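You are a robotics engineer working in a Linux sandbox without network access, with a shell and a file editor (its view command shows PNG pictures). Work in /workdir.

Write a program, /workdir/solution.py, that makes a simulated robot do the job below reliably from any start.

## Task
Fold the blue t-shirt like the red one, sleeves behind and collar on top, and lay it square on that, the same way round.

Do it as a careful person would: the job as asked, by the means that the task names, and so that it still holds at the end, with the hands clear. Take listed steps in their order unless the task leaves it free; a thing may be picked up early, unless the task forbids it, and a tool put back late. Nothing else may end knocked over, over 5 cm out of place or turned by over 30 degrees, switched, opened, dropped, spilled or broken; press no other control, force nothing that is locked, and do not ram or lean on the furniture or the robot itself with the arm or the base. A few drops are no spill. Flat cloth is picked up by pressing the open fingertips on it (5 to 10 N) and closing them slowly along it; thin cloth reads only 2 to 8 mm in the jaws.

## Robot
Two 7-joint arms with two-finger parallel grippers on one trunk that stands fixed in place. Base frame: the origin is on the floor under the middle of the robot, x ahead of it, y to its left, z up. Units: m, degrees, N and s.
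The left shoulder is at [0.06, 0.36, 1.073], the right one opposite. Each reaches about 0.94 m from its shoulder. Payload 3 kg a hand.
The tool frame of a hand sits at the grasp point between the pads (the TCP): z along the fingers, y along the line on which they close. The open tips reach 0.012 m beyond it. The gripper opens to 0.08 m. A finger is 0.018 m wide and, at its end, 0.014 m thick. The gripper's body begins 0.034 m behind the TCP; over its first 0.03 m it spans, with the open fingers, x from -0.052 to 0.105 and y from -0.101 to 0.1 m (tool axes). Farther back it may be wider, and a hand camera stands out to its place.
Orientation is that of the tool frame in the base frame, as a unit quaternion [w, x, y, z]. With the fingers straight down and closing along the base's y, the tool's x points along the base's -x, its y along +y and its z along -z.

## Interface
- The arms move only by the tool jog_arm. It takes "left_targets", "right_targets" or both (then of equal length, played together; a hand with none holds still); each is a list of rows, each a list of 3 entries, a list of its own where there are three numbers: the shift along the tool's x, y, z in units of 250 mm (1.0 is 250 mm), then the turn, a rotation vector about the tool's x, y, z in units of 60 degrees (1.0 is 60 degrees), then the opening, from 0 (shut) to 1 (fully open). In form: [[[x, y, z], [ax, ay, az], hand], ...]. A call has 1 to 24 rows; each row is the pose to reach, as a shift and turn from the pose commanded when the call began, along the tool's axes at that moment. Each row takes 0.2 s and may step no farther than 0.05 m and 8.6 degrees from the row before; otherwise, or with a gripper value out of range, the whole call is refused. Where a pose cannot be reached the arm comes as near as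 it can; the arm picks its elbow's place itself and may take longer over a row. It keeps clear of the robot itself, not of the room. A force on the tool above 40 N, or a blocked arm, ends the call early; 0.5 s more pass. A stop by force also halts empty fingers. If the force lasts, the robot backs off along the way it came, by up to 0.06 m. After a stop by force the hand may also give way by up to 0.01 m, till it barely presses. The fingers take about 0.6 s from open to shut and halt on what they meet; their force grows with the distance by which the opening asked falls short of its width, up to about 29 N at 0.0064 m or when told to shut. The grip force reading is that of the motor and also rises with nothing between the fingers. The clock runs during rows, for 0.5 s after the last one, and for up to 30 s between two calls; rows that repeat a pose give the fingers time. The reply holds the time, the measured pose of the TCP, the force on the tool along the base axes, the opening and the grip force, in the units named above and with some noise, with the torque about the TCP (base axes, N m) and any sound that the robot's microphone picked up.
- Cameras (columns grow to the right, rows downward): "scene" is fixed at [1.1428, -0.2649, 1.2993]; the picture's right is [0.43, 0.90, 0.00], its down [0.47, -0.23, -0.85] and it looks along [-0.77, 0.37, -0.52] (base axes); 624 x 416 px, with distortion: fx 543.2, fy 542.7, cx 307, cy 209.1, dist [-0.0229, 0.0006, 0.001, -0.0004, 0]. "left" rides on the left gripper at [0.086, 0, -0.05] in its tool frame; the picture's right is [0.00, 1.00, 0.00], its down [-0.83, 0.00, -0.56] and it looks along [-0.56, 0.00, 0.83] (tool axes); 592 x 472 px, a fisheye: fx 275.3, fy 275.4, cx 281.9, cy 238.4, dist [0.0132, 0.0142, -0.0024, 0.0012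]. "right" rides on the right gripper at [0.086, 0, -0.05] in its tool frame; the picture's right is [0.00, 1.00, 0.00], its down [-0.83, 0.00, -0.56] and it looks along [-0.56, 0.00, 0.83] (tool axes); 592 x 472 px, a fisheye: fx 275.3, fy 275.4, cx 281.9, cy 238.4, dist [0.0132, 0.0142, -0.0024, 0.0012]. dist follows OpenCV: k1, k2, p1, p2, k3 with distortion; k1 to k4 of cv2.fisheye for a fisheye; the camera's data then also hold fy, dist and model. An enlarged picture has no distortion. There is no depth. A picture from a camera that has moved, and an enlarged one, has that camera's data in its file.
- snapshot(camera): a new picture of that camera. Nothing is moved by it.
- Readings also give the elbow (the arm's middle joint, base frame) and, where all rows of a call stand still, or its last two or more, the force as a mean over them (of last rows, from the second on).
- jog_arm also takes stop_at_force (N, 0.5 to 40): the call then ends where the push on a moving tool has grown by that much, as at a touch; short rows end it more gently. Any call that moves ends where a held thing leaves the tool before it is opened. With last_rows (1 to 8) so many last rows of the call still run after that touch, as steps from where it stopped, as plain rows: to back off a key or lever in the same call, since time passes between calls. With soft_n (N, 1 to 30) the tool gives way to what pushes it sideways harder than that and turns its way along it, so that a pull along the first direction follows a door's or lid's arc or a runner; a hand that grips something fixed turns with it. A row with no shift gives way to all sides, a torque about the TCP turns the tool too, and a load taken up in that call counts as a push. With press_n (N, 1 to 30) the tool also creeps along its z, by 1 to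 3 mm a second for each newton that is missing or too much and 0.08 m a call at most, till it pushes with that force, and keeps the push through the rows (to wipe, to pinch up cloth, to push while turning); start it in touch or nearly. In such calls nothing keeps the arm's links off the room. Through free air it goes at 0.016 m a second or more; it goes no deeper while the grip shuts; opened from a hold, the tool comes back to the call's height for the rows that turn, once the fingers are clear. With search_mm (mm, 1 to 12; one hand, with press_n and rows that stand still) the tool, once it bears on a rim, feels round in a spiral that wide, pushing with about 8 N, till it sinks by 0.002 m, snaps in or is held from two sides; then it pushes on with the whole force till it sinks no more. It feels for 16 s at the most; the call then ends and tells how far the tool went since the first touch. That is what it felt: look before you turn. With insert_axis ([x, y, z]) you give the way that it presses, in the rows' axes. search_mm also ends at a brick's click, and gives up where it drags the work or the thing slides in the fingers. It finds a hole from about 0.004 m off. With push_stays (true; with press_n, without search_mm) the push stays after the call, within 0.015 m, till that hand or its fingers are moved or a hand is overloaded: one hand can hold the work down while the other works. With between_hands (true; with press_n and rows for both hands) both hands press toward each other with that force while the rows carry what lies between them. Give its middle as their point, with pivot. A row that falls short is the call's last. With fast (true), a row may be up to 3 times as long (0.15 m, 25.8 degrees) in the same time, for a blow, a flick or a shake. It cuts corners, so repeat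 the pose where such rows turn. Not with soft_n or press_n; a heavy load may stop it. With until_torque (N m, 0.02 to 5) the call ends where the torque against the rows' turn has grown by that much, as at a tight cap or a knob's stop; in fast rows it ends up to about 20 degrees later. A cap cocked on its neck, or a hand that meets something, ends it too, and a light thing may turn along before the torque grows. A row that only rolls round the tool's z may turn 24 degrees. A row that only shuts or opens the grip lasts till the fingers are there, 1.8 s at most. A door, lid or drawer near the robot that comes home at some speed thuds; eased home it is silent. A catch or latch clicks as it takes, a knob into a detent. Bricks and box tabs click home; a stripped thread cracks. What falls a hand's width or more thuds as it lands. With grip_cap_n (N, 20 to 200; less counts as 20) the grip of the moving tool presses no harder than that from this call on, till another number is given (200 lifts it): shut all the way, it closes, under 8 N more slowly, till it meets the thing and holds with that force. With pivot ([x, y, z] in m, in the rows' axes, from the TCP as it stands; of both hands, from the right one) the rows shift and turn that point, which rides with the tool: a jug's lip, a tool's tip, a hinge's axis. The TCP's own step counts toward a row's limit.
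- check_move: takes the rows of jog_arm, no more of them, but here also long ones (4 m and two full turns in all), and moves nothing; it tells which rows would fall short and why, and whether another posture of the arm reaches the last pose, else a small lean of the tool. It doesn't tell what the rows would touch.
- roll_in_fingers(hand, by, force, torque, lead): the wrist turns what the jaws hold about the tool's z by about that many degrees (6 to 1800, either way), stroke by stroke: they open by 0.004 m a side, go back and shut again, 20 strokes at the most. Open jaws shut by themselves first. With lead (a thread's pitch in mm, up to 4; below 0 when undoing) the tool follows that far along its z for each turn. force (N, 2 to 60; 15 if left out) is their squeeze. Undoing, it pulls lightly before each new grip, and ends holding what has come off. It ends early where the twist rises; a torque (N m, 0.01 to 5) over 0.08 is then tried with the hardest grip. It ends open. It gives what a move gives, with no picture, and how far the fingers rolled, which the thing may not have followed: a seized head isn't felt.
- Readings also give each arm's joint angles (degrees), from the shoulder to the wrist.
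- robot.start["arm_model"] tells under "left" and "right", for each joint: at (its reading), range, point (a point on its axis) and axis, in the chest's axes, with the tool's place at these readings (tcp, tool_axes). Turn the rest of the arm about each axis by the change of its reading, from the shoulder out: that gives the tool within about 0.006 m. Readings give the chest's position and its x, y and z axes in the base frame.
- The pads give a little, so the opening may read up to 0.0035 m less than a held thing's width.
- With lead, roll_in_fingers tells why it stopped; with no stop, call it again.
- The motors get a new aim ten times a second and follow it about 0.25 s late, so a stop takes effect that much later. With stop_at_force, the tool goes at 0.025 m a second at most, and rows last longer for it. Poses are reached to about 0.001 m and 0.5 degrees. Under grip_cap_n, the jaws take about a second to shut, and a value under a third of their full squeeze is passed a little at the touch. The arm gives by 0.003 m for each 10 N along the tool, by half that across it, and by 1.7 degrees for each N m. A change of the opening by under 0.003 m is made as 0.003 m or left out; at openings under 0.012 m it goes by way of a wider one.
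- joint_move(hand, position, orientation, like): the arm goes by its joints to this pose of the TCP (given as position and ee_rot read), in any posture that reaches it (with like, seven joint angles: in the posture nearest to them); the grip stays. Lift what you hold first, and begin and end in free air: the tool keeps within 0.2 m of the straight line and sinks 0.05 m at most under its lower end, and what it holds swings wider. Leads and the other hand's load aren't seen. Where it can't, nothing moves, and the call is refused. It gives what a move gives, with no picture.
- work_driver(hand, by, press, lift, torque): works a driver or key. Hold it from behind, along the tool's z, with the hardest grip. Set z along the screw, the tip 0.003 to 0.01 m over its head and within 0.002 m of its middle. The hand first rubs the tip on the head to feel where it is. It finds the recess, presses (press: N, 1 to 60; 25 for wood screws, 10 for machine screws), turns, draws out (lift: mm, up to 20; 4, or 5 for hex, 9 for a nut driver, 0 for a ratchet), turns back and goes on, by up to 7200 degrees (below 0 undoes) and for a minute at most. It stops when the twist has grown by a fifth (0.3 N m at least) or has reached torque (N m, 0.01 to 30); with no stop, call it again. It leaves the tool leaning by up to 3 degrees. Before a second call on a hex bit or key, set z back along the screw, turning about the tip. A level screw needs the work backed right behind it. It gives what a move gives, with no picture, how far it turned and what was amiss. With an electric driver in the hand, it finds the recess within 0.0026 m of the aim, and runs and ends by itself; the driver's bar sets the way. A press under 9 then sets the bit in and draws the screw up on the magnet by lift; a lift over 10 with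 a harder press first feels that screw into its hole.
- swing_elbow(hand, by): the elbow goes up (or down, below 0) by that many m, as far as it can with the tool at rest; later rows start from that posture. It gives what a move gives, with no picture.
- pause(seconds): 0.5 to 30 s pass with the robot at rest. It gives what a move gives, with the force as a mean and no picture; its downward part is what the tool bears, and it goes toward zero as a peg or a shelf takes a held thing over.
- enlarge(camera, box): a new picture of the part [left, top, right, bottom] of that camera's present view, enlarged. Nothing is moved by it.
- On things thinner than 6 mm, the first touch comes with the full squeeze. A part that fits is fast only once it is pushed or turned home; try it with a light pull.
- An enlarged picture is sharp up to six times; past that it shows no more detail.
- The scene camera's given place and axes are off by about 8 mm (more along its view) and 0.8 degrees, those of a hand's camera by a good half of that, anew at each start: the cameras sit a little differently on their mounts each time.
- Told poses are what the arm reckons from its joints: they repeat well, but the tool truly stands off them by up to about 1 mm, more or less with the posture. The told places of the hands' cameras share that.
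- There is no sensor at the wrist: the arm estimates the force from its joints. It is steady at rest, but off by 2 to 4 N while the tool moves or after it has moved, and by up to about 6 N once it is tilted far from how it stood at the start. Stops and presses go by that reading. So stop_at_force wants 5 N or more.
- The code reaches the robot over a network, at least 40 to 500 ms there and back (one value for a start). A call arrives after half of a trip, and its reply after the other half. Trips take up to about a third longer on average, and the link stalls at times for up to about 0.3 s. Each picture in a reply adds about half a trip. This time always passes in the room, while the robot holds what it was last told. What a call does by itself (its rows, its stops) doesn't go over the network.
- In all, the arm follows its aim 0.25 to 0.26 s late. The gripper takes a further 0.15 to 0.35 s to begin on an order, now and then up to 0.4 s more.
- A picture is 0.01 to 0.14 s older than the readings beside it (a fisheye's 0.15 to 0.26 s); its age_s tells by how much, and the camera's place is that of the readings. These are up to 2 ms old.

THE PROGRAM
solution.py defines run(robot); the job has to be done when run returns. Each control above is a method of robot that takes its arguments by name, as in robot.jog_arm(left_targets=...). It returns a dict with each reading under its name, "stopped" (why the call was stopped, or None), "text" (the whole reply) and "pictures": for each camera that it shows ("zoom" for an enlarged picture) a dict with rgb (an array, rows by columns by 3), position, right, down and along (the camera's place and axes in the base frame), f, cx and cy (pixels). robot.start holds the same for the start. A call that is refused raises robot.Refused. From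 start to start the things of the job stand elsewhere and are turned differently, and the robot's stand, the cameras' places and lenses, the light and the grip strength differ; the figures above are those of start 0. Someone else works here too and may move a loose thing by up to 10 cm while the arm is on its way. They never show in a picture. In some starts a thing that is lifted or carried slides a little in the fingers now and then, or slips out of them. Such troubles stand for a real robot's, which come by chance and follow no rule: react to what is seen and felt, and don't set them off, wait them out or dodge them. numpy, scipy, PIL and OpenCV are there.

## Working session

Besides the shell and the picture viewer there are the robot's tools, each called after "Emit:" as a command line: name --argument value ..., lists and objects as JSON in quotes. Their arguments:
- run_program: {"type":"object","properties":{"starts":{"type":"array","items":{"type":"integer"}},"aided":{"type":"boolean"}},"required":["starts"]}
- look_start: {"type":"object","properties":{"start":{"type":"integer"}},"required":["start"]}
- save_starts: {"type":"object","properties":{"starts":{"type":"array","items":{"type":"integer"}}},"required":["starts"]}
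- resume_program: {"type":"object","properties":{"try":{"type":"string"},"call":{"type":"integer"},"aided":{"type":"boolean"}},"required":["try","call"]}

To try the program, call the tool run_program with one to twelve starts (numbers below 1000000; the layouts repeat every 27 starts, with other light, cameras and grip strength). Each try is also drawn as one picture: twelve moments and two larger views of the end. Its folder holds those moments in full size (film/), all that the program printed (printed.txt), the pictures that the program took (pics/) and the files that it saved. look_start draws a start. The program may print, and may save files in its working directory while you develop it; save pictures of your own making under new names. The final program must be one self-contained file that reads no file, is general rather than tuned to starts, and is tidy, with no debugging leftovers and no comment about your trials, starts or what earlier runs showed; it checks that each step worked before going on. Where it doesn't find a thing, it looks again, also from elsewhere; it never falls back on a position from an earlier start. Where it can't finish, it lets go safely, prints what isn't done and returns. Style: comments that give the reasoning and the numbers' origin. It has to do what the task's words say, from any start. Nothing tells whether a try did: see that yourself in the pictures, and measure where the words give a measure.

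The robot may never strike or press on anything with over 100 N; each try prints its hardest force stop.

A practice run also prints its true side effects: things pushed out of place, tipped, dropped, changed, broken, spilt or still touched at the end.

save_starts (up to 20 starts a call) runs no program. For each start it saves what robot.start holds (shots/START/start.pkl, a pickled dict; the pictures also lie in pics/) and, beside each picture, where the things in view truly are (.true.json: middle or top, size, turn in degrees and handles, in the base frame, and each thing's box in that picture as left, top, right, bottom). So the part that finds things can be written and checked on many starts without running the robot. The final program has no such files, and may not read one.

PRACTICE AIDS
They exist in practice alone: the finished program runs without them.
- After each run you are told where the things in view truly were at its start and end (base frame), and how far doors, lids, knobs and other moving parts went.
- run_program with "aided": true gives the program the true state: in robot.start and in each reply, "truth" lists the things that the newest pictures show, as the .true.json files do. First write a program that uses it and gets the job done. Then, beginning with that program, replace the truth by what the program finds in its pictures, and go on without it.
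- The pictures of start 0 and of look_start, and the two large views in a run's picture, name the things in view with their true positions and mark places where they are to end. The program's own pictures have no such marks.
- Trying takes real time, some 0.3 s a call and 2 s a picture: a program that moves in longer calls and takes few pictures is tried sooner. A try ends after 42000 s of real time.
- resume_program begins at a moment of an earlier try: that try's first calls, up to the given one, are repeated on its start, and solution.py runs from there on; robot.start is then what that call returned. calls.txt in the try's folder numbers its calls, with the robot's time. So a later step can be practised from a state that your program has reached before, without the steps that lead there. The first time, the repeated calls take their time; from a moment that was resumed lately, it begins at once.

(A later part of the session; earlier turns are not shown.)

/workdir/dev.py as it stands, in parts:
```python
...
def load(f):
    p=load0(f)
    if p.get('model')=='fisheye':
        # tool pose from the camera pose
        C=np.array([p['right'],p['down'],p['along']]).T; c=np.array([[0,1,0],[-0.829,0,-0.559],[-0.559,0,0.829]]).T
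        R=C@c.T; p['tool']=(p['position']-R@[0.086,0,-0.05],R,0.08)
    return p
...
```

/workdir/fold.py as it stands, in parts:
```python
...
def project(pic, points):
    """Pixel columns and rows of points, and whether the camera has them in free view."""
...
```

```bash
cd /workdir && cat src/e_steps.py
```

```text
# ---------------------------------------------------------------- the job

HELD = 0.001           # empty jaws read 0, a single layer about 0.002
PRESS = 8              # N on the finger tips while they gather cloth


def shifted(station, offset=0.0, grip=None):
    return {h: q._replace(p=q.p + offset, grip=q.grip if grip is None else grip) for h, q in station.items()}


class Folder:
    def __init__(self, robot):
        self.arms = Arms(robot)
        self.level = None          # the table's height as far as it is known
        self.planner = None
        self.places = None         # where to spread and where to halve
        self.shirt = None          # where the shirt was last seen or put
        self.lay = None            # (frame, front up?) of its last lay, to tell its sleeves apart
        self.tries = 0

    # ------------------------------------------------------------ free moves and looks

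    def rest(self, hand):
        """A place beside the work, near the hand's own shoulder."""
        return Pose(at(SHOULDER[hand][:2] + 0.37 * unit(35 * SIGN[hand]), self.level + 0.36), 0, 0, 0, 1.0)

    def travel(self, goal):
        """Empty hands go to their poses by way of a height that clears all that lies on the table."""
        arms, clear = self.arms, self.level + 0.17
        for attempt in range(3):
            rise, near = {}, {}
            for h, q in goal.items():
                now = arms.pose(h)
                rise[h] = now._replace(p=at(now.p, max(now.p[2], clear)))
                # Two hands finish turning while they are still well apart.
                apart = 0.05 * at(unit(bearing(q.p - goal[OTHER[h]].p)), 0) if len(goal) == 2 else 0
                low = q.p[2] < clear
                near[h] = q._replace(p=at(q.p, max(q.p[2], clear)) + low * apart)
            try:
                return arms.move([rise, near, goal], step=0.08, turn=18)
            except Failed:
                if attempt == 2:
                    raise
                self.part_arms()

    def part_arms(self):
        """Take both arms back to their sides, elbows up."""
        for hand in sorted(HANDS, key=lambda h: -self.arms.position(h)[2]):
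            now = self.arms.pose(hand)
            self.arms.move([{hand: now._replace(p=at(now.p, max(now.p[2], self.level + 0.17)))},
                            {hand: self.rest(hand)}], step=0.08, turn=18, slack=np.inf)
            self.arms.reply = self.arms.robot.swing_elbow(hand=hand, by=0.1)

    def viewpoint(self, hand, xy, height):
        """Cost and pose for a hand's camera to be over a spot, or as nearly as the arm allows."""
        ways = []
        now, inward = self.arms.pose(hand), SHOULDER[hand][:2] - xy
        for yaw in bearing(-inward) + np.arange(0, 360, 45):
            for back in np.arange(0, 0.3, 0.03):
                # Leaning back by 18 degrees, the camera sees as far before the fingers as behind itself.
                eye = at(xy + back * unit(bearing(inward)), self.level + height)
                lean = np.clip(-18 + np.degrees(np.arctan2((xy - eye[:2]) @ unit(yaw), height)), -35, 15)
                rot = orient(yaw, lean)
                p = eye - rot @ CAMERA
                cost = strain(hand, p, yaw, arm_shape(hand, p, rot[:, 2])[0] + 0.01) + back / 0.1
                ways.append((cost + abs(wrap(yaw - now.yaw)) / 300 + abs(wrap(yaw - bearing(-inward))) / 300,
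                             Pose(p, yaw, lean, 0, 1.0)))
        return min(ways, key=lambda way: way[0])

    def look(self, xy, height=0.42):
        """A picture from above a spot, by the hand that gets there best; the other stands aside."""
        views = {h: self.viewpoint(h, xy, height) for h in HANDS}
        hand = min(HANDS, key=lambda h: views[h][0] + np.linalg.norm(xy - SHOULDER[h][:2]))
        self.travel({hand: views[hand][1], OTHER[hand]: self.rest(OTHER[hand])})
        return self.arms.picture(hand)

    def search(self, colour, name, near=None):
        """Find a thing by its colour: from where the hands are, then from higher up on either side."""
        arms = self.arms
        heights = np.arange(0.6, 0.92, 0.01) if self.level is None else self.level + np.arange(-0.03, 0.09, 0.01)
        for side in (None, 0.0, -0.3, 0.3):
            if side is not None:
                high = {h: Pose(np.array([0.45, side + 0.22 * SIGN[h], 1.25]), 0, -15, 0, 1.0) for h in HANDS}
                arms.move([high], step=0.08, turn=18, slack=np.inf)
            place = locate([arms.picture(c) for c in ('scene',) + HANDS], colour, heights, near)
            if place is not None:
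                return place
        raise Failed(f'the {name} shirt was not found')

    def press(self, hands, force, gap):
        """Let the finger tips creep down over a gap, about 3 mm a row, till they bear on something.

        The force reads up to 4 N wrong, so what it reads in the air is taken as zero.
        Returns the push to ask for.
        """
        arms = self.arms
        zero = {h: np.clip(arms.reply[h + '_force'][2], -3, 4) for h in hands}
        push = float(force + np.mean(list(zero.values())))
        for call in range(9):
            before = {h: arms.position(h)[2] for h in hands}
            arms.stay({h: [arms.grip[h]] * (4 if call else 2 + int(gap / 0.003)) for h in hands}, press_n=push)
            if all(arms.reply[h + '_force'][2] > (zero[h] + push) / 2 and before[h] - arms.position(h)[2] < 0.003
                   for h in hands):
                return push
        raise Failed('the fingers met nothing')

    def feel(self, spot, height):
        """The true height of a surface whose height is known to about 0.02."""
        hand = min(HANDS, key=lambda h: np.linalg.norm(spot - SHOULDER[h][:2]))
        over = Pose(at(spot, height + TIP + 0.03), bearing(spot - SHOULDER[hand][:2]), 0, 0, 0.5)
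        self.travel({hand: over, OTHER[hand]: self.rest(OTHER[hand])})
        self.press([hand], 6, 0.03)
        return self.arms.position(hand)[2] - TIP

    def survey(self):
        """Find shirt, table and pile, feel their heights and share out the table."""
        arms = self.arms
        heap = self.search(is_blue, 'blue')
        self.level, self.shirt = heap[2] - 0.012, heap[:2]     # a heap's outline is about so high
        red = self.search(is_red, 'red', heap)
        things = np.array([heap[:2], red[:2]])
        apart = 0.2 * unit(wrap(2 * bearing(red - heap), 180) / 2)
        self.travel({h: self.viewpoint(h, things.mean(0) + SIGN[h] * apart, 0.52)[1] for h in HANDS})
        pics = [arms.picture(h) for h in HANDS]
        self.level = self.feel(bare_spot(find_table(pics, self.level, things), things), self.level)
        table = find_table(pics, self.level, things)

        pile = find_pile(self.look(red[:2], 0.36), red, red[2] + 0.015)
        self.planner = Planner(table, pile._replace(top=self.feel(pile.frame.origin, pile.top)))
        self.places = self.planner.place_to_spread()[1], self.planner.place_to_halve()[1]

    def look_at_pile(self):
        pile = self.planner.pile
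        try:
            pile = find_pile(self.look(pile.frame.origin, 0.36), pile.frame.origin, pile.top)
        except Failed:
            red = self.search(is_red, 'red', pile.frame.origin)
            pile = find_pile(self.look(red[:2], 0.36), red, pile.top)
        self.planner.pile = pile

    # ------------------------------------------------------------ taking and leaving cloth

    def take(self, station, opening, outline, radius, least=None):
        """Pinch up lying cloth with one hand or both; 'least' gives the widths of a good hold."""
        arms, hands = self.arms, list(station)
        least = least or {h: HELD for h in hands}
        hover = shifted(station, 0.08 * UP, opening)
        self.travel(hover if len(hands) == 2 else {**hover, OTHER[hands[0]]: self.rest(OTHER[hands[0]])})
        if not all(lies_as_before(arms.picture(h), outline, self.level + LAYER, station[h].p[:2], radius)
                   for h in hands):
            raise Moved('the shirt has been moved')
        for attempt in range(3):
            arms.move([shifted({h: station[h] for h in hands}, 0.007 * UP, opening)], step=0.03, slack=0.008)
            push = self.press(hands, PRESS + attempt, 0.007)
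            arms.stay({h: [opening / 2, 0] for h in hands}, press_n=push)
            hands = [h for h in hands if arms.width(h) < (least[h] if attempt < 2 else HELD)]
            if not hands:
                return
            arms.stay({h: [opening] for h in hands})
            arms.move([shifted({h: station[h] for h in hands}, 0.025 * UP, opening)])
        raise Failed('the fingers got no cloth')

    def check_hold(self, hands=HANDS):
        for hand in hands:
            if self.arms.width(hand) < HELD:
                raise Failed(f'the {hand} hand has lost the shirt')

    def release(self, opening):
        """Open, draw the fingers straight back out of the cloth, and rise."""
        arms = self.arms
        arms.stay({h: [opening] for h in HANDS})
        out = {h: arms.pose(h)._replace(p=arms.position(h) - 0.05 * arms.rotation(h)[:, 2]) for h in HANDS}
        up = {h: q._replace(p=q.p + at(0.02 * unit(bearing(q.p - out[OTHER[h]].p)), 0.07)) for h, q in out.items()}
        arms.move([out, up], slack=np.inf)

    def carry_and_lay(self, stations):
        """Take the line that the hands hold up and over to a stroke's first station."""
        arms = self.arms
        ends, goal = (np.array([s[h].p[:2] for h in HANDS]) for s in ({h: arms.pose(h) for h in HANDS}, stations[0]))
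        height = stations[0]['left'].p[2]
        lift = self.planner.pair(ends, self.level + 0.12)[1]
        arms.move([lift, *self.planner.carry(ends, goal, height + 0.01), stations[0]], ease=True)
        self.check_hold()

    def put_down(self):
        """After a mishap: set down whatever is held on a free part of the table, and clear the hands."""
        arms = self.arms
        now = {h: arms.pose(h) for h in HANDS if arms.grip[h] == 0 and arms.width(h) >= HELD}
        if now and max(q.p[2] for q in now.values()) > self.level + 0.12:
            self.shirt, self.lay = self.places[0].world((-0.04, 0)), None
            if len(now) == 2:
                across = 0.4 * np.linalg.norm(now['left'].p - now['right'].p) * unit(self.places[0].angle + 90)
                ends = self.shirt + np.array([across, -across]) * max(1, 0.09 / np.linalg.norm(across))
                stations = [self.planner.pair(ends, self.level + z)[1] for z in (0.4, 0.06)]
            else:
                (hand,) = now
                aside = 0.1 * SIGN[hand] * unit(self.places[0].angle + 90)
                self.travel({OTHER[hand]: self.rest(OTHER[hand])})
                stations = [{hand: Pose(p, easy_yaw(hand, p), 0, 0, 0.0)} for p in
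                            (at(self.shirt - aside, self.level + 0.48), at(self.shirt + aside, self.level + 0.05))]
            for station in stations:
                arms.move([station], ease=True, slack=np.inf)
        arms.stay({h: [max(arms.grip[h], 0.5)] for h in HANDS})
        self.part_arms()

    # ------------------------------------------------------------ 1. spreading

    def find_shirt(self):
        """The outline of the shirt, however it lies."""
        for attempt in range(3):
            view = TopView(self.look(self.shirt, 0.36 if self.tries == 1 else 0.48),
                           Frame(self.shirt, 0), self.level + LAYER, 0.4)
            if view.area(is_blue(view.rgb)) < 0.01:
                self.shirt = self.search(is_blue, 'blue')[:2]
                continue
            outline = shirt_shape(view)[1]
            seen_from, self.shirt = self.shirt, outline.mean(0)
            if np.linalg.norm(self.shirt - seen_from) < 0.05 or attempt == 2:
                return outline
        raise Failed('the blue shirt was not found')

    def take_cuff(self):
        """Pinch the corner that is most like a sleeve's tip; returns the hand that has it."""
        outline = self.find_shirt()
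        ways = []
        for misfit, tip, inward in find_corners(outline):
            spot = tip + 0.0135 * unit(inward)      # no deeper: other folds may lie over the sleeve
            floor = self.planner.pile.top if self.planner.pile.outside(spot) < 0 else self.level
            for hand in HANDS:
                # The shirt comes to lie front up if each hand has the sleeve of its own side.
                if self.lay:
                    wrong = (SIGN[hand] * self.lay[0].local(tip)[1] > 0) != self.lay[1]
                else:
                    wrong = hand == 'right'
                for turn in (0, 20, -20, 40, -40, 180):
                    cost, poses, _ = self.planner.postures(hand, at(spot, floor + TIP + LAYER), inward + turn, 0, 0, True)
                    if cost[0] < FEASIBLE and self.planner.table.outside(spot, 0.08) < -0.01:
                        ways.append((misfit + cost[0] + 2 * wrong + abs(turn) / 90, hand, poses[0]))
        if not ways:
            raise Failed('no corner of the shirt is in reach')
        _, hand, pose = min(ways, key=lambda way: way[0])
        self.take({hand: pose}, 0.6, outline, 0.05)
        return hand

    def hang(self, holder):
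        """Hold the shirt up, its lowest corner 0.18 over the table; returns the point that it hangs from."""
        arms = self.arms
        now = arms.pose(holder)
        hook = Pose(np.array([0.49, 0.1 * SIGN[holder], self.level + 0.69]), -57 * SIGN[holder], 0, 0, 0.0)
        straight_up = now._replace(p=at(now.p, max(now.p[2], self.level + 0.3)),
                                   yaw=now.yaw + wrap(hook.yaw - now.yaw) / 3)
        arms.move([{holder: straight_up}, {holder: hook}], ease=True)
        self.check_hold([holder])
        return arms.position(holder)

    def side_pose(self, tip, heading, distance):
        """A level hand, its camera below, that points at a tip from some distance."""
        return Pose(tip - at(distance * unit(heading), 0), heading, 88, 0, 1.0)

    def look_at_tips(self, taker, hook):
        pics = []
        for heading in (78, 96, 114):
            pose = self.side_pose(hook - 0.48 * UP, -SIGN[taker] * heading, 0.31)
            self.arms.move([{taker: pose}], step=0.07, turn=16, slack=0.06)
            pics.append(self.arms.picture(taker))
        return hanging_tips(pics, hook)

    def turn_holder(self, holder, by):
        """Turn the hanging shirt, which follows to within 5 degrees; returns how far the wrist allowed."""
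        now = self.arms.pose(holder)
        twist = wrap(now.yaw - easy_yaw(holder, now.p))
        by = np.clip(wrap(twist + by), 10 - WRIST_RANGE, WRIST_RANGE - 10) - twist
        self.arms.move([{holder: now._replace(yaw=now.yaw + by)}], ease=True)
        return by

    def take_hanging_tip(self, holder, hook):
        """The free hand takes the other sleeve's tip, or else the lowest; returns whether it has the sleeve."""
        arms, taker, s = self.arms, OTHER[holder], SIGN[holder]
        turns = [40, -85, -45]                # the gap between sleeve and hem shows from few sides only
        misses = 0
        while misses < 3:
            lowest, sleeve = self.look_at_tips(taker, hook)
            print('lowest', (lowest - hook).round(3), 'sleeve', sleeve is not None and (sleeve - hook).round(3))
            if sleeve is None and turns and np.linalg.norm(lowest - hook) > SPAN:
                self.turn_holder(holder, s * turns.pop(0))
                continue
            tip = lowest
            if sleeve is not None:
                # Turned towards the taker, the sleeve is met before the hem.
                by = self.turn_holder(holder, -50 * s - bearing(sleeve - hook))
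                tip = hook + Rotation.from_euler('z', by, degrees=True).apply(sleeve - hook)
            before, on = (self.side_pose(tip + 0.02 * UP, 100 * s, d) for d in (0.12, -0.004))
            arms.move([{taker: before}])
            arms.move([{taker: on}], step=0.03, slack=0.01)
            arms.stay({taker: [0]})
            if arms.width(taker) >= HELD:
                return sleeve is not None
            misses += 1
            arms.stay({taker: [1]})
            arms.move([{taker: before}])
        raise Failed('no tip of the hanging shirt was caught')

    def swing_level(self, goal, span):
        """The taut, upright line between the hands swings level about its middle."""
        start = {h: self.arms.pose(h) for h in HANDS}
        swing = []
        for f in (0.25, 0.5, 0.75):
            places = {h: (1 - f) * start[h].p + f * goal[h].p for h in HANDS}
            half = places['left'] - places['right']
            half *= (span - 0.015) / 2 / np.linalg.norm(half)
            swing.append({h: Pose(sum(places.values()) / 2 + SIGN[h] * half, a.yaw + f * wrap(b.yaw - a.yaw),
                                  a.lean + f * (b.lean - a.lean), a.roll + f * (b.roll - a.roll), 0.0)
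                          for h, a, b in ((h, start[h], goal[h]) for h in HANDS)})
        self.arms.move(swing + [goal], ease=True)
        self.check_hold()

    def spread(self):
        """From a heap to the shirt lying front up. Returns where its middle should be."""
        arms = self.arms
        self.tries += 1
        holder = self.take_cuff()
        for hand_overs in range(4):
            by_sleeves = self.take_hanging_tip(holder, self.hang(holder))
            # The shirt's weight keeps it taut between the hands, so their distance is the span to keep.
            span = np.linalg.norm(arms.position('left') - arms.position('right')) - 0.012
            if by_sleeves or hand_overs == 3:
                break
            # Hung by its lowest tip in turn, the shirt soon hangs by a sleeve.
            ends = np.array([[0.48, span / 2 - 0.02], [0.48, 0.02 - span / 2]])
            self.swing_level(self.planner.pair(ends, self.level + 0.6)[1], span)
            arms.stay({holder: [1]})
            arms.move([{holder: self.rest(holder)}], step=0.07, turn=16)
            holder = OTHER[holder]
        frame = self.places[0]
        stations = self.planner.spreading(frame, span)[1]
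        self.swing_level(stations[0], span)
        arms.move(stations[1:], slack=0.03)
        self.check_hold()
        self.release(0.5)
        self.shirt, self.lay = frame.world((-0.1, 0)), (frame, True)
        return frame.moved(-0.1)

    # ------------------------------------------------------------ 2. halving

    def halve(self, guess):
        """From the spread shirt to the doubled one. Returns where its middle should be."""
        planner = self.planner
        try:
            frame, outline = measure_spread(self.look(guess.origin), guess, planner.table)
        except FaceDown:
            self.lay = guess, False
            raise
        cost, station = planner.pinching(frame.world([(0, HALF_HOLD), (0, -HALF_HOLD)]))
        if cost > FEASIBLE:
            raise Failed('the middle of the spread shirt is out of reach')
        self.take(station, 0.5, outline, 0.2)
        frame = self.places[1]
        stations = planner.halving(frame)[1]
        self.carry_and_lay(stations)
        self.arms.pause(1)
        self.arms.move(stations[1:], step=0.03)
        self.release(0.3)
        self.shirt, self.lay = frame.world((0.11, 0)), (frame, True)
        return frame.moved(0.11)

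    # ------------------------------------------------------------ 3. stacking

    def stack(self, guess):
        """From the doubled shirt to the parcel on the pile."""
        arms, planner = self.arms, self.planner
        self.look_at_pile()
        frame, length, outline = measure_halved(self.look(guess.origin), guess, planner.table)
        _, side, order, ends = planner.side_hold(frame, planner.stacking_costs())
        cost, station = planner.pinching(ends, 2)
        if cost > FEASIBLE:
            raise Failed('the side of the doubled shirt is out of reach')
        # Both halves have to be in the jaws: together they read 0.0045 and more.
        self.take(station, 0.65, outline, 0.2, least={h: 0.0042 for h in HANDS})
        self.carry_and_lay(planner.stacking(side, order, length)[1])
        planner.pile = track_pile([arms.picture(h) for h in HANDS], planner.pile)
        stations = planner.stacking(side, order, length)[1]
        arms.move(stations[:4], step=0.03)
        arms.move(stations[4:], step=0.03)
        self.release(0.35)
        self.shirt, self.lay = planner.pile.frame.origin, None
        if measure_parcel(self.look(self.shirt), planner.pile) > 1:
            raise Failed('the parcel is not neat')


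def run(robot):
    folder = Folder(robot)
    try:
        folder.survey()
    except Failed as trouble:
        print(f'Not done, the shirt is untouched: {trouble}.')
        return
    steps = [lambda _: folder.spread(), folder.halve, folder.stack]
    stage, place = 0, None
    for mishap in range(1):
        try:
            while stage < len(steps):
                place = steps[stage](place)
                stage += 1
            print('The blue shirt lies folded on the red one.')
            return
        except Failed as trouble:
            print(f'{trouble}; trying again')
            stage = stage if isinstance(trouble, Moved) else 0
            folder.put_down()
```

```bash
cd /workdir && cat wrap.py dev.py sm.sh lg.sh; cat solution.py; cat tv.py t6.py t8.py; ls runs | tail -30; ls tmp | head -50
```

```text
"""dev wrapper: logs calls and truth"""
import sys, os, time, traceback, pickle, glob, types, numpy as np
class Spy:
    def __init__(s, robot): s._r=robot; s.start=robot.start; s.Refused=robot.Refused; s.t0=time.time(); s.n=0; s.log=[]
    def __getattr__(s,name):
        f=getattr(s._r,name)
        def call(**kw):
            r=f(**kw); s.n+=1
            st=[x.name for x in traceback.extract_stack()[:-1] if x.filename=='fold'][1:]
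            st='>'.join(x for x in st if x[0]!='<' and x not in('play',))
            if name=='snapshot':
                t=[t for t in r.get('truth',[]) if 'blue' in t['name']]
                fn=sorted(glob.glob('pics/*.png'))[-1]
                print(f'   {s.n} {fn} {st}',*( [t[0]['own_corners'],t[0]['neck'],t[0]['lies_open'],t[0]['top_z']] if t else []))
                s.log.append((fn,st,{k:v for k,v in r.items() if k!='pictures'}))
                pickle.dump(s.log,open('snaps.pkl','wb'))
            else:
                n=len(kw.get('left_targets') or kw.get('right_targets') or [])
                extra=[l for l in r['text'].split('\n') if ':' not in l or 'short' in l]
                print(f"{s.n} [{time.time()-s.t0:.0f}] t={r['t']} {st} n{n}{'F' if kw.get('fast') else ''}",*[f"{h[0]}{np.round(r[h+'_position'],3).tolist()} F{r[h+'_force'][2]} w{r[h+'_width']} e{np.round(r[h+'_elbow'],2).tolist()}" for h in ('left','right')],('!! '+str(r['stopped'])) if r['stopped'] else '',*['!! '+e for e in extra if e.strip()])
            return r
        return call
def main(robot, source, hook=None):
    sys.stdout=open('log.txt','w',buffering=1)
    open('fold_used.py','w').write(source)
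    F=types.ModuleType('fold'); sys.modules['fold']=F
    try:
        exec(compile(source,'fold','exec'),F.__dict__)
        k=int(os.getcwd().split('start')[-1].split('_')[0]); init=F.Folder.__init__
        def keep(self,r): init(self,r); F.me=self
        F.Folder.__init__=keep
        spy=Spy(robot)
        if not (hook and hook(F,spy,k)): F.run(spy)
    except Exception: print(traceback.format_exc())
    try: pickle.dump({a:b for a,b in F.me.__dict__.items() if a not in('arms','survey_pics')},open('state.pkl','wb'))
    except Exception as e: print(e)
    sys.stdout=sys.__stdout__
import glob, json, pickle, numpy as np, cv2, importlib, os
def build():
    open('/workdir/fold.py','w').write(''.join(open(f).read() for f in sorted(glob.glob('/workdir/src/*.py'))).rstrip()+'\n')
build()
import fold as F
from lib0 import load as load0
import mont
def load(f):
    p=load0(f)
    if p.get('model')=='fisheye':
        # tool pose from the camera pose
        C=np.array([p['right'],p['down'],p['along']]).T; c=np.array([[0,1,0],[-0.829,0,-0.559],[-0.559,0,0.829]]).T
        R=C@c.T; p['tool']=(p['position']-R@[0.086,0,-0.05],R,0.08)
    return p
def pix(view,xy):
    l=(view.frame.local(xy)-view.local[0,0])/view.step; return np.round(l).astype('i4')
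def rect(s): return s.frame.world(np.array([[1,1],[1,-1],[-1,-1],[-1,1]])*s.half)
def show(view,polys=(),pts=(),text=''):
    a=view.rgb[...,::-1].copy()
    for p,c in polys: cv2.polylines(a,[pix(view,p)],True,c,1)
    for p,c in pts: cv2.circle(a,tuple(int(x) for x in pix(view,p)),4,c,1)
    a=np.ascontiguousarray(a.transpose(1,0,2)[::-1,::-1])
    cv2.putText(a,text,(3,14),0,0.45,(255,255,255),3); cv2.putText(a,text,(3,14),0,0.45,(0,0,0),1); return a
def truth(k):
    T={}
    for f in glob.glob(f'/workdir/shots/{k%27}/**/*.true.json',recursive=True):
        for t in json.load(open(f))['things']: T[t['name']]=t
    return T['blue t-shirt'],T['folded red t-shirt']
#!/bin/bash
for d in runs/$1_*; do echo "== ${d#runs/} $(grep '^[0-9]* \[' $d/log.txt | tail -1 | cut -d' ' -f1-3)"; grep -v "pics/" $d/log.txt | grep -v "^[0-9]* \[" | cut -c1-250; grep '!!' $d/log.txt | sed 's/ l\[.*w[0-9.]* e\[[^]]*\]//' | cut -c1-300; done
#!/bin/bash
# lg.sh run start [from] [to]
sed -n "${3:-1},${4:-999}p" runs/$1_start$2*/log.txt | sed 's/ e\[[^]]*\]//g; s/spread>//; s/take_other_cuff/toc/; s/look_at_tips/lat/; s/>picture//; s/>move//; s/, /,/g' | cut -c1-${W:-220}
import sys
sys.path.insert(0,'/workdir')
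import wrap
def run(robot): wrap.main(robot,open('/workdir/fold.py').read())
"""top views of the looks: python3 tv.py run stage"""
from dev import *
import sys
def views(run,stage,half=0.3,step=0.0015):
    ims=[]
    for d in sorted(glob.glob(f'runs/{run}_*')):
        if not os.path.exists(d+'/snaps.pkl'): continue
        L=pickle.load(open(d+'/snaps.pkl','rb')); st=pickle.load(open(d+'/state.pkl','rb')); P=st['planner']
        if stage=='spread': X=[x for x in L if x[1].startswith('halve>look>')]; fr=st['places'][0].moved(-0.1); z=0.733
        else:
            X=[x for x in L if x[1].startswith('stack>look>') or x[1].startswith('inspect')]
            on=lambda x:[t for t in x[2]['truth'] if 'blue' in t['name']][0]['centre'][2]>0.765
            if stage=='half': X=[x for x in X if not on(x)]; fr=st['places'][1].moved(0.1); z=0.738
            else: X=[x for x in X if on(x)]; fr=P.pile.frame; z=0.788; half=0.17; step=0.00085
        for x in X:
            p=load(d+'/'+x[0]); p.pop('tool'); v=F.TopView(p,fr,z,half,step)
            t=[t for t in x[2]['truth'] if 'blue' in t['name']][0]
            ims.append(show(v,[(rect(P.pile._replace(half=np.array([0.1145,0.0945]))),(0,255,255))],[(np.array(c[:2]),(0,255,0)) for c in t['own_corners']+[t['neck']]],f"{d.split('start')[1]} top {t['top_z']} open {t['lies_open']}"))
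    return ims
if __name__=='__main__':
    ims=sum([views(sys.argv[1],s) for s in sys.argv[2:]],[])
    n=4 if len(ims)<=12 else 6; w=400 if n==4 else 320
    mont.mont(ims,'tmp/a.jpg',n,w,w)
from dev import *
import sys,re
ims=[]
for d in sys.argv[1:]:
    L=pickle.load(open(d+'/snaps.pkl','rb'))
    a=[x for x in L if 'find_shirt' in x[1]][0]; b=[x for x in L if 'take_cuff>take' in x[1]][0]
    S1=np.array([t for t in a[2]['truth'] if 'blue' in t['name']][0]['own_corners'][3])
    pb=load(d+'/'+b[0]); tcp,R,_=pb['tool']; yaw=F.bearing(-R[:,0])
    fr=F.Frame(tcp[:2],yaw)
    for x in (b,):
        p=load(d+'/'+x[0]); p.pop('tool')
        v=F.TopView(p,fr,0.734,0.08,0.0004)
        polys=[(fr.world([[-0.009,s*0.024],[0.009,s*0.024],[0.009,s*0.038],[-0.009,s*0.038]]),(0,255,255)) for s in (1,-1)]
        ims.append(show(v,polys,[(S1[:2],(0,255,0)),(tcp[:2],(0,0,255))],d[-2:]+f' {yaw:.0f} {fr.local(S1).round(3)}'))
mont.mont(ims,'tmp/a.jpg',4,400,400)
from dev import *
import sys,re
from scipy.spatial.transform import Rotation as R
ims=[]
for d in sys.argv[1:]:
    T=open(d+'/log.txt').read().split('\n'); L=pickle.load(open(d+'/snaps.pkl','rb'))
    for i,l in enumerate(T):
        if l.startswith('lowest'):
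            C=np.array(json.loads(re.search(r'\[\[.*\]\]',T[i-1]).group(0))); h='l' if '_right.png' in T[i-1] else 'r'
            hook=np.array(json.loads(re.search(r' %s(\[.*?\])'%h,T[i-2]).group(1)))
            S,H=(C[2],C[1]) if h=='l' else (C[3],C[0])
            w=[x for x in T[i+1:i+5] if 'take_hanging_tip>stay' in x]
            print(d[-2:],h,l,'| true H',(H-hook).round(3),'S',(S-hook).round(3),re.findall(r'w0[0-9.]*',w[0]) if w else '')
            for x in (T[i-5],T[i-3],T[i-1]):
                p=load(d+'/'+x.split()[1]); p.pop('tool')
                across=F.at(F.unit(F.bearing(hook-p['position'])+90),0)
                lat,drop=np.arange(0.14,-0.14,-0.001),np.arange(0.30,0.56,0.001)
                a=F.sample(p,hook+lat[None,:,None]*across-drop[:,None,None]*F.UP)[0][...,::-1].copy()
                for P,c in ((H,(0,255,255)),(S,(0,255,0))):
                    n=np.cross(across,F.UP); r=P-p['position']; q=p['position']+r*((hook-p['position'])@n)/(r@n)-hook
                    cv2.circle(a,(int((0.14-q@across)*1000),int((-q[2]-0.30)*1000)),3,c,1)
                for t in F.lowest_tips(p,hook):
                    q=t-hook; cv2.drawMarker(a,(int((0.14-q@across)*1000),int((-q[2]-0.30)*1000)),(0,0,255),0,10,2)
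                cv2.putText(a,d.split('start')[1]+h,(3,14),0,0.5,(0,0,255),2); ims.append(a)
mont.mont(ims,'tmp/a.jpg',9,210,195)
015_start40
015_start41
016_start42
016_start43
016_start44
016_start45
016_start46
016_start47
016_start48
016_start49
016_start50
016_start51
016_start52
016_start53
017_start28
017_start29
017_start43
017_start45
018_start55
018_start56
018_start57
018_start58
018_start60
018_start62
018_start63
018_start64
018_start66
018_start68
018_start74
018_start79
a.jpg
b.jpg
c.jpg
or0.jpg
or1.jpg
sc0.jpg
sc1.jpg
sc2.jpg
scenes.pkl
```

```bash
cd /workdir && ./lg.sh 018 56 1 70 | cut -c1-200; cat mont.py; cat lib0.py | head -40; ls shots/0 shots/0/*
```

```text
   1 pics/001_scene.png survey>search [[0.672,-0.162,0.733],[0.701,-0.107,0.732],[0.763,-0.147,0.731],[0.6,-0.044,0.732]] [0.719,-0.06,0.732] 0.22 0.795
   2 pics/002_left.png survey>search [[0.672,-0.162,0.733],[0.701,-0.107,0.732],[0.763,-0.147,0.731],[0.6,-0.044,0.732]] [0.719,-0.06,0.732] 0.22 0.795
   3 pics/003_right.png survey>search [[0.672,-0.162,0.733],[0.701,-0.107,0.732],[0.763,-0.147,0.731],[0.6,-0.044,0.732]] [0.719,-0.06,0.732] 0.22 0.795
   4 pics/004_scene.png survey>search [[0.672,-0.162,0.733],[0.701,-0.107,0.732],[0.763,-0.147,0.731],[0.6,-0.044,0.732]] [0.719,-0.06,0.732] 0.22 0.795
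   5 pics/005_left.png survey>search [[0.672,-0.162,0.733],[0.701,-0.107,0.732],[0.763,-0.147,0.731],[0.6,-0.044,0.732]] [0.719,-0.06,0.732] 0.22 0.795
   6 pics/006_right.png survey>search [[0.672,-0.162,0.733],[0.701,-0.107,0.732],[0.763,-0.147,0.731],[0.6,-0.044,0.732]] [0.719,-0.06,0.732] 0.22 0.795
7 [12] t=4.7 survey>travel n5F l[0.529,0.155,1.174] F-0.8 w0.08 r[0.711,-0.214,1.174] F-1.4 w0.08 
   8 pics/008_left.png survey [[0.672,-0.162,0.733],[0.701,-0.107,0.732],[0.763,-0.147,0.731],[0.6,-0.044,0.732]] [0.719,-0.06,0.732] 0.22 0.795
   9 pics/009_right.png survey [[0.672,-0.162,0.733],[0.701,-0.107,0.732],[0.763,-0.147,0.731],[0.6,-0.044,0.732]] [0.719,-0.06,0.732] 0.22 0.795
10 [19] t=8.6 survey>feel>travel n9F l[0.744,0.196,0.769] F0.4 w0.04 r[0.363,-0.572,1.084] F-1.2 w0.08 
11 [21] t=11.7 survey>feel>press>stay n12 l[0.744,0.196,0.753] F1.4 w0.04 r[0.363,-0.572,1.084] F-1.1 w0.08 
12 [22] t=13.2 survey>feel>press>stay n4 l[0.744,0.196,0.748] F2.2 w0.04 r[0.363,-0.572,1.084] F-1.0 w0.08 
13 [23] t=14.7 survey>feel>press>stay n4 l[0.744,0.196,0.743] F1.8 w0.04 r[0.363,-0.572,1.084] F-0.9 w0.08 
14 [24] t=16.2 survey>feel>press>stay n4 l[0.744,0.196,0.742] F7.4 w0.0398 r[0.363,-0.572,1.084] F-1.0 w0.08 
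15 [28] t=18.6 survey>look>travel n5F l[0.549,0.12,1.014] F-1.4 w0.08 r[0.364,-0.573,1.09] F-0.5 w0.08 
   16 pics/018_left.png survey>look [[0.672,-0.162,0.733],[0.701,-0.107,0.732],[0.763,-0.147,0.731],[0.6,-0.044,0.732]] [0.719,-0.06,0.732] 0.22 0.795
17 [30] t=20.5 survey>feel>travel n4F l[0.497,0.155,0.816] F0.5 w0.04 r[0.363,-0.572,1.09] F-0.6 w0.08 
18 [32] t=23.6 survey>feel>press>stay n12 l[0.497,0.155,0.8] F2.1 w0.04 r[0.363,-0.572,1.09] F-0.7 w0.08 
19 [33] t=25.1 survey>feel>press>stay n4 l[0.497,0.155,0.796] F1.9 w0.04 r[0.363,-0.572,1.09] F-0.6 w0.08 
20 [34] t=26.7 survey>feel>press>stay n4 l[0.497,0.155,0.791] F1.3 w0.04 r[0.363,-0.572,1.09] F-0.8 w0.08 
21 [36] t=28.2 survey>feel>press>stay n4 l[0.497,0.155,0.787] F2.0 w0.04 r[0.363,-0.572,1.09] F-0.8 w0.08 
22 [37] t=29.8 survey>feel>press>stay n4 l[0.497,0.155,0.783] F2.2 w0.04 r[0.363,-0.572,1.09] F-0.7 w0.08 
23 [40] t=31.3 survey>feel>press>stay n4 l[0.497,0.155,0.78] F4.9 w0.04 r[0.363,-0.572,1.09] F-0.7 w0.08 
24 [42] t=32.8 survey>feel>press>stay n4 l[0.497,0.155,0.78] F5.5 w0.0398 r[0.363,-0.572,1.09] F-0.7 w0.08 
25 [82] t=45.2 take_cuff>find_shirt>look>travel n9F l[0.362,0.57,1.089] F-0.3 w0.08 r[0.707,-0.102,1.02] F-1.6 w0.08 
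   26 pics/032_right.png take_cuff>find_shirt>look [[0.672,-0.162,0.733],[0.701,-0.107,0.732],[0.763,-0.147,0.731],[0.6,-0.044,0.732]] [0.719,-0.06,0.732] 0.22 0.795
27 [86] t=49.2 take_cuff>take>travel n10F l[0.601,-0.051,0.827] F0.5 w0.0481 r[0.362,-0.573,1.089] F-0.7 w0.08 
   28 pics/034_left.png take_cuff>take [[0.672,-0.162,0.733],[0.701,-0.107,0.732],[0.763,-0.147,0.731],[0.6,-0.044,0.732]] [0.719,-0.06,0.732] 0.22 0.795
29 [102] t=51.5 take_cuff>take n3 l[0.6,-0.053,0.753] F0.7 w0.0481 r[0.362,-0.573,1.089] F-0.2 w0.08 
30 [122] t=53.1 take_cuff>take>press>stay n4 l[0.6,-0.053,0.744] F4.1 w0.0481 r[0.362,-0.573,1.089] F-0.4 w0.08 
31 [149] t=54.6 take_cuff>take>press>stay n4 l[0.6,-0.053,0.744] F9.3 w0.0478 r[0.362,-0.573,1.089] F-0.3 w0.08 
32 [220] t=57.3 take_cuff>take>stay n2 l[0.601,-0.055,0.744] F8.5 w0.0037 r[0.362,-0.573,1.089] F-0.3 w0.08 
33 [350] t=62.4 hang n22 l[0.489,0.096,1.417] F-0.9 w0.0037 r[0.362,-0.573,1.089] F-0.2 w0.08 
34 [424] t=66.2 take_hanging_tip>lat n8F l[0.49,0.097,1.416] F0.0 w0.0037 r[0.426,-0.207,0.936] F-1.1 w0.08 
   35 pics/044_right.png take_hanging_tip>lat [[0.516,0.088,1.066],[0.482,0.077,0.916],[0.546,0.074,0.951],[0.487,0.101,1.403]] [0.49,0.156,1.183] 0.13 1.419
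36 [459] t=67.7 take_hanging_tip>lat n2F l[0.489,0.097,1.417] F-0.2 w0.0037 r[0.522,-0.211,0.937] F-1.6 w0.08 
   37 pics/047_right.png take_hanging_tip>lat [[0.515,0.086,1.066],[0.485,0.076,0.917],[0.547,0.073,0.951],[0.488,0.101,1.403]] [0.489,0.155,1.182] 0.14 1.419
38 [500] t=69.3 take_hanging_tip>lat n2F l[0.49,0.097,1.417] F-1.2 w0.0037 r[0.616,-0.187,0.937] F-2.0 w0.08 
   39 pics/049_right.png take_hanging_tip>lat [[0.516,0.086,1.067],[0.484,0.077,0.917],[0.546,0.075,0.952],[0.487,0.101,1.403]] [0.488,0.156,1.183] 0.14 1.419
lowest [-0.007 -0.018 -0.498] sleeve [ 0.056 -0.031 -0.474]
40 [560] t=72.0 take_hanging_tip>turn_holder n8 l[0.489,0.096,1.417] F-0.5 w0.0037 r[0.616,-0.187,0.937] F-1.9 w0.08 
41 [600] t=73.8 take_hanging_tip n4 l[0.489,0.096,1.417] F-0.4 w0.0037 r[0.551,-0.071,0.963] F-2.5 w0.08 
42 [642] t=75.5 take_hanging_tip n5 l[0.489,0.096,1.417] F-0.2 w0.0037 r[0.529,0.052,0.963] F-2.1 w0.08 
43 [686] t=77.2 take_hanging_tip>stay n1 l[0.489,0.096,1.417] F-0.1 w0.0037 r[0.529,0.052,0.963] F-2.1 w0.0025 
44 [819] t=81.7 swing_level n19 l[0.378,-0.139,1.13] F0.7 w0.0037 r[0.693,-0.454,1.128] F0.1 w0.0025 
45 [932] t=85.8 move n13 l[0.554,0.038,0.776] F0.6 w0.0037 r[0.869,-0.277,0.776] F-0.5 w0.0025 
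46 [968] t=87.4 release>stay n1 l[0.554,0.038,0.776] F0.7 w0.0396 r[0.869,-0.277,0.776] F-0.4 w0.0396 
47 [997] t=89.6 release n3 l[0.525,0.037,0.892] F0.4 w0.0396 r[0.868,-0.306,0.892] F0.1 w0.0396 
48 [1000] t=92.8 halve>look>travel n8F l[0.365,0.572,1.091] F-0.2 w0.0796 r[0.674,-0.132,1.076] F-0.6 w0.0796 
   49 pics/063_right.png halve>look [[0.469,-0.184,0.61],[0.68,-0.387,0.62],[0.878,-0.298,0.731],[0.551,0.05,0.731]] [0.642,-0.189,0.732] 0.54 0.753
50 [1004] t=96.1 halve>take>travel n10F l[0.542,-0.112,0.828] F0.2 w0.0396 r[0.744,-0.297,0.826] F0.3 w0.0396 
   51 pics/065_left.png halve>take [[0.469,-0.184,0.61],[0.68,-0.387,0.62],[0.878,-0.298,0.731],[0.551,0.05,0.731]] [0.642,-0.189,0.732] 0.54 0.753
   52 pics/066_right.png halve>take [[0.469,-0.184,0.61],[0.68,-0.387,0.62],[0.878,-0.298,0.731],[0.551,0.05,0.731]] [0.642,-0.189,0.732] 0.54 0.753
53 [1027] t=98.9 halve>take n3 l[0.545,-0.111,0.755] F0.2 w0.0396 r[0.744,-0.298,0.755] F0.0 w0.0396 
54 [1059] t=100.4 halve>take>press>stay n4 l[0.545,-0.111,0.746] F1.1 w0.0396 r[0.745,-0.297,0.746] F5.5 w0.0396 
55 [1102] t=102.0 halve>take>press>stay n4 l[0.546,-0.111,0.744] F7.8 w0.0396 r[0.745,-0.297,0.745] F7.4 w0.0393 
56 [1205] t=105.3 halve>take>stay n2 l[0.546,-0.112,0.744] F8.8 w0.0037 r[0.746,-0.297,0.745] F8.1 w0.0039 
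57 [1331] t=109.9 halve>carry_and_lay n19 l[0.683,0.066,1.017] F0.8 w0.0037 r[0.852,-0.153,1.013] F0.5 w0.0039 
58 [1361] t=111.6 halve>pause n0 l[0.683,0.065,1.017] F-0.1 w0.0037 r[0.852,-0.153,1.013] F0.2 w0.0039 
59 [1451] t=115.0 halve n13 l[0.494,-0.079,0.756] F0.2 w0.0037 r[0.664,-0.3,0.756] F0.4 w0.0039 
60 [1484] t=116.4 halve>release>stay n1 l[0.494,-0.079,0.756] F0.4 w0.0237 r[0.664,-0.3,0.756] F0.4 w0.0237 
61 [1503] t=118.5 halve>release n3 l[0.465,-0.077,0.871] F1.4 w0.0237 r[0.66,-0.33,0.87] F0.1 w0.0237 
62 [1505] t=121.2 stack>look_at_pile>look>travel n8F l[0.557,0.126,1.016] F-1.0 w0.08 r[0.363,-0.571,1.091] F-1.0 w0.0796 
   63 pics/081_left.png stack>look_at_pile>look [[0.622,0.054,0.732],[0.829,-0.189,0.732],[0.781,-0.274,0.731],[0.599,0.018,0.735]] [0.743,-0.065,0.735] 0.52 0.755
64 [1509] t=124.5 stack>look>travel n7F l[0.364,0.573,1.089] F0.6 w0.08 r[0.687,-0.19,1.074] F-1.3 w0.0796 
   65 pics/083_right.png stack>look [[0.622,0.054,0.732],[0.829,-0.189,0.732],[0.781,-0.274,0.731],[0.599,0.018,0.735]] [0.743,-0.065,0.735] 0.52 0.755
doubled: 0.230 long,fold 0.049 below the print,collar at [ 0.154 -0.004]
66 [1512] t=128.6 stack>take>travel n10F l[0.666,-0.015,0.834] F0.1 w0.052 r[0.529,-0.11,0.832] F-1.0 w0.0515 
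   67 pics/086_left.png stack>take [[0.622,0.054,0.732],[0.829,-0.189,0.732],[0.781,-0.274,0.731],[0.599,0.018,0.735]] [0.743,-0.065,0.735] 0.52 0.755
   68 pics/087_right.png stack>take [[0.622,0.054,0.732],[0.829,-0.189,0.732],[0.781,-0.274,0.731],[0.599,0.018,0.735]] [0.743,-0.065,0.735] 0.52 0.755
import cv2,numpy as np,sys,glob,os
def mont(files,out,cols=3,w=592,h=472):
    ims=[]
    for f in files:
        a=cv2.imread(f) if isinstance(f,str) else f
        s=min(w/a.shape[1],h/a.shape[0]); a=cv2.resize(a,None,fx=s,fy=s,interpolation=cv2.INTER_AREA if s<1 else cv2.INTER_CUBIC)
        c=np.zeros((h,w,3),'u1'); c[:a.shape[0],:a.shape[1]]=a[:h,:w]
        if isinstance(f,str): cv2.putText(c,f.split('/')[1][:12]+' '+os.path.basename(f)[:-4],(4,14),0,0.45,(0,255,255),1)
        ims.append(c)
    while len(ims)%cols: ims.append(ims[0]*0)
    cv2.imwrite(out,np.vstack([np.hstack(ims[i:i+cols]) for i in range(0,len(ims),cols)]),[cv2.IMWRITE_JPEG_QUALITY,90])
if __name__=='__main__':
    cols,w,h=map(int,sys.argv[1:4])
    mont(sys.argv[4:],'tmp/a.jpg',cols,w,h)
import numpy as np, cv2, pickle, json
def project(p, X):
    d = X - p['position']
    x, y, z = d@p['right'], d@p['down'], d@p['along']
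    k = p.get('dist')
    if p.get('model')=='fisheye':
        r = np.hypot(x,y)+1e-12; th=np.arctan2(r,z)
        t = th*(1+k[0]*th**2+k[1]*th**4+k[2]*th**6+k[3]*th**8)
        u, v = x/r*t, y/r*t
        ok = th<1.15
    else:
        ok = z>0.02
        z=np.where(ok,z,1)
        u,v=x/z,y/z
        ok&=(u*u+v*v<1.2)
        if k is not None:
            r2=u*u+v*v; g=1+k[0]*r2+k[1]*r2*r2+k[4]*r2**3
            u,v=u*g+2*k[2]*u*v+k[3]*(r2+2*u*u), v*g+k[2]*(r2+2*v*v)+2*k[3]*u*v
    return p['cx']+p['f']*u, p['cy']+p.get('fy',p['f'])*v, ok
def ortho(p, z=0.73, x0=1.3,x1=0.1,y0=0.9,y1=-0.9,res=0.003):
    xs=np.arange(x0,x1,-res); ys=np.arange(y0,y1,-res)
    X=np.stack([*np.meshgrid(xs,ys,indexing='ij'),np.full((len(xs),len(ys)),z)],-1)
    u,v,ok=project(p,X)
    im=cv2.remap(p['rgb'],u.astype('f4'),v.astype('f4'),cv2.INTER_LINEAR)
    im[~ok]=0
    return im
def load(fn):
    fn=fn.replace('.png','')
    p=json.load(open(fn+'.json'))
    for k in ('position','right','down','along','dist'):
        if k in p: p[k]=np.array(p[k])
    p['rgb']=cv2.imread(fn+'.png')[...,::-1].copy()
    return p
def grid(f,z=0.733,x0=1.05,x1=0.45,y0=0.33,y1=-0.3,res=0.001):
    a=ortho(load(f) if isinstance(f,str) else f,z,x0,x1,y0,y1,res)[...,::-1].copy()
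    for x in np.arange(0.2,1.25,0.1): cv2.putText(a,'%.1f'%x,(0,int((x0-x)/res)),0,0.4,(0,255,255)); cv2.line(a,(0,int((x0-x)/res)),(2000,int((x0-x)/res)),(90,90,90))
    for y in np.arange(-0.8,0.7,0.1): cv2.putText(a,'%.1f'%y,(int((y0-y)/res),30),0,0.4,(0,255,255)); cv2.line(a,(int((y0-y)/res),0),(int((y0-y)/res),2000),(90,90,90))
    return a
shots/0/start.pkl

shots/0:
pics
start.pkl

shots/0/pics:
000_left.json
000_left.png
000_left.true.json
000_right.json
000_right.png
000_right.true.json
000_scene.json
000_scene.png
000_scene.true.json
```

View /workdir/start0/pics/000_left.png

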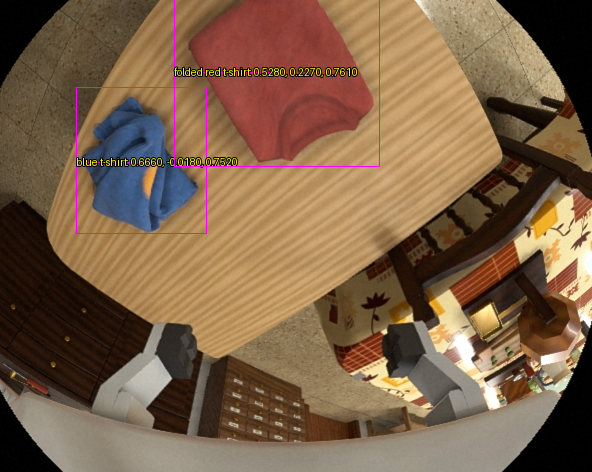

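```bash
cd /workdir && cat > t9.py <<'EOF'
"""hand-eye calibration from feature matches: test on recorded runs"""
from dev import *
import sys,time,itertools
from scipy.optimize import least_squares
from scipy.spatial.transform import Rotation as R
def feats(p):
    g=cv2.cvtColor(p['rgb'],cv2.COLOR_RGB2GRAY)
    kp,de=cv2.SIFT_create(1500,contrastThreshold=0.02).detectAndCompute(g,None)
    uv=(np.array([k.pt for k in kp])-0.25-[p['cx'],p['cy']])/[p['f'],p['fy']]
    r=np.linalg.norm(uv,axis=1)+1e-9
    t=np.linspace(0,1.4,200);k=p['dist']
    th=np.interp(r,t*(1+k[0]*t**2+k[1]*t**4+k[2]*t**6+k[3]*t**8),t)
    ray=np.c_[uv*(np.sin(th)/r)[:,None],np.cos(th)]
    ok=F.project(p,p['position']+ray@np.array([p['right'],p['down'],p['along']]))[2]
    return ray[ok],de[ok]
def calib(pics,verbose=False):
    fs=[feats(p) for p in pics]
    A=[np.array([p['right'],p['down'],p['along']]) for p in pics]
    pairs=[]
    for i,j in itertools.combinations(range(len(pics)),2):
        m=np.array([(a.queryIdx,a.trainIdx) for a,b in cv2.BFMatcher().knnMatch(fs[i][1],fs[j][1],k=2) if a.distance<0.75*b.distance]).reshape(-1,2)
        pairs.append((i,j,fs[i][0][m[:,0]],fs[j][0][m[:,1]]))
    def res(x):
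        out=[];Q=R.from_rotvec(x[3:]).as_matrix()
        for i,j,a,b in pairs:
            base=pics[j]['position']+x[:3]@A[j]-pics[i]['position']-x[:3]@A[i]
            a,b=a@Q.T@A[i],b@Q.T@A[j]
            na,nb=np.cross(base,a),np.cross(base,b)
            out.append((na*b).sum(1)/np.sqrt((na**2).sum(1)+(nb**2).sum(1)))
        return np.concatenate(out)
    x=np.zeros(6)
    keep=np.abs(res(x))<0.05
    for s in (0.01,0.003,0.0015):
        sol=least_squares(lambda x:np.r_[res(x)[keep]/s,x/np.repeat([0.004,0.008],3)*0.7],x,loss='cauchy',x_scale=0.005); x=sol.x
    r=res(x); n=(np.abs(r)<0.003).sum()
    sd=np.sqrt(np.diag(np.linalg.inv(sol.jac.T@sol.jac)))
    return x,n,len(r),np.median(np.abs(res(0*x)[np.abs(r)<0.003])),np.median(np.abs(r[np.abs(r)<0.003])),sd
if __name__=='__main__':
  for d in sys.argv[1:]:
    L=pickle.load(open(d+'/snaps.pkl','rb'))
    for h in ('left','right'):
        X=[x for x in L if h in x[0] and not x[0].startswith(('pics/005','pics/006'))]
        pics=[load(d+'/'+x[0]) for x in X]
        t0=time.time();x,n,N,a,b,sd=calib(pics)
        print(d[-2:],h,len(pics),(x[:3]*1000).round(1),np.degrees(x[3:]).round(2),n,N,f'{a*275:.2f}->{b*275:.2f}px',(sd[:3]*1000).round(1),np.degrees(sd[3:]).round(2),f'{time.time()-t0:.1f}s')
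EOF
python3 t9.py runs/018_start5[5-8] runs/018_start6[0-4]; cat runs/018_start56/pics/018_left.json
```

```text
55 left 7 [-3.3  0.8 -9.2] [-0.1   0.05 -0.1 ] 582 1249 0.28->0.20px [0.6 0.6 0.4] [0.04 0.04 0.03] 1.0s
55 right 7 [ 3.3 -0.8  2.2] [ 0.13  0.06 -0.02] 633 1253 0.24->0.17px [0.2 0.5 1.7] [0.01 0.02 0.03] 1.0s
56 left 9 [ 1.   0.3 -1.7] [ 0.01  0.33 -0.27] 971 2242 0.33->0.25px [0.3 0.5 0.6] [0.03 0.03 0.04] 1.2s
56 right 11 [ 1.1 -2.6  2.8] [-0.1  -0.3  -0.39] 937 2536 0.45->0.15px [0.2 0.2 0.3] [0.01 0.01 0.02] 2.0s
57 left 9 [-3.1  1.4 -5.4] [-0.18 -0.35 -0.16] 1330 2287 0.30->0.20px [0.3 0.6 0.7] [0.02 0.03 0.04] 1.1s
57 right 11 [-0.4 -2.7 -1.3] [ 0.01 -0.1  -0.06] 1218 2601 0.34->0.18px [0.2 0.3 0.4] [0.01 0.01 0.02] 1.8s
58 left 19 [ 5.6 -3.   0.1] [-0.04  0.15  0.31] 7070 12747 0.21->0.18px [0.4 0.3 0.4] [0.02 0.03 0.02] 7.9s
58 right 10 [-0.4  2.6 -9.8] [-0.2   0.12  0.54] 830 1950 0.55->0.15px [0.3 0.5 0.7] [0.02 0.02 0.03] 1.7s
60 left 8 [  3.7  -2.6 -11.6] [-0.04 -0.41  0.14] 817 1692 0.48->0.26px [0.3 0.7 1. ] [0.03 0.03 0.04] 1.5s
60 right 12 [ 2.7  1.5 -0.6] [ 0.01 -0.29  0.18] 856 3298 0.36->0.17px [0.3 0.3 0.2] [0.02 0.01 0.02] 2.4s
62 left 9 [-1.2  1.1 -7.5] [ 0.32 -0.27  0.03] 1000 1775 0.43->0.19px [0.3 0.4 0.5] [0.02 0.03 0.04] 1.3s
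62 right 11 [-0.6 -2.4 -6.7] [-0.39  0.01 -0.31] 1359 2503 0.36->0.15px [0.2 0.3 0.6] [0.02 0.01 0.02] 1.8s
63 left 9 [3.  0.  3.3] [-0.26 -0.11 -0.12] 690 1336 0.30->0.24px [0.3 1.  1.3] [0.04 0.03 0.06] 1.4s
63 right 11 [4.8 5.2 3.7] [-0.68 -0.15  0.17] 1265 2859 0.82->0.17px [0.2 0.3 0.2] [0.02 0.02 0.02] 1.8s
64 left 7 [-0.4 -4.5 -1.8] [ 0.37 -0.47 -0.25] 542 974 0.28->0.20px [0.9 1.3 0.6] [0.06 0.05 0.05] 0.9s
64 right 8 [ 1.6 -1.9  6.6] [ 0.13 -0.    0.11] 1081 1540 0.26->0.12px [0.2 0.3 0.7] [0.01 0.01 0.03] 1.1s
{"position": [0.49, 0.1495, 1.0879], "right": [0.4364, 0.8997, -0.0033], "down": [0.864, -0.4182, 0.2804], "along": [0.2509, -0.1253, -0.9599], "f": 275.3, "cx": 281.9, "cy": 238.4, "fy": 275.4, "dist": [0.0132, 0.0142, -0.0024, 0.0012], "model": "fisheye", "age_s": 0.191}
```

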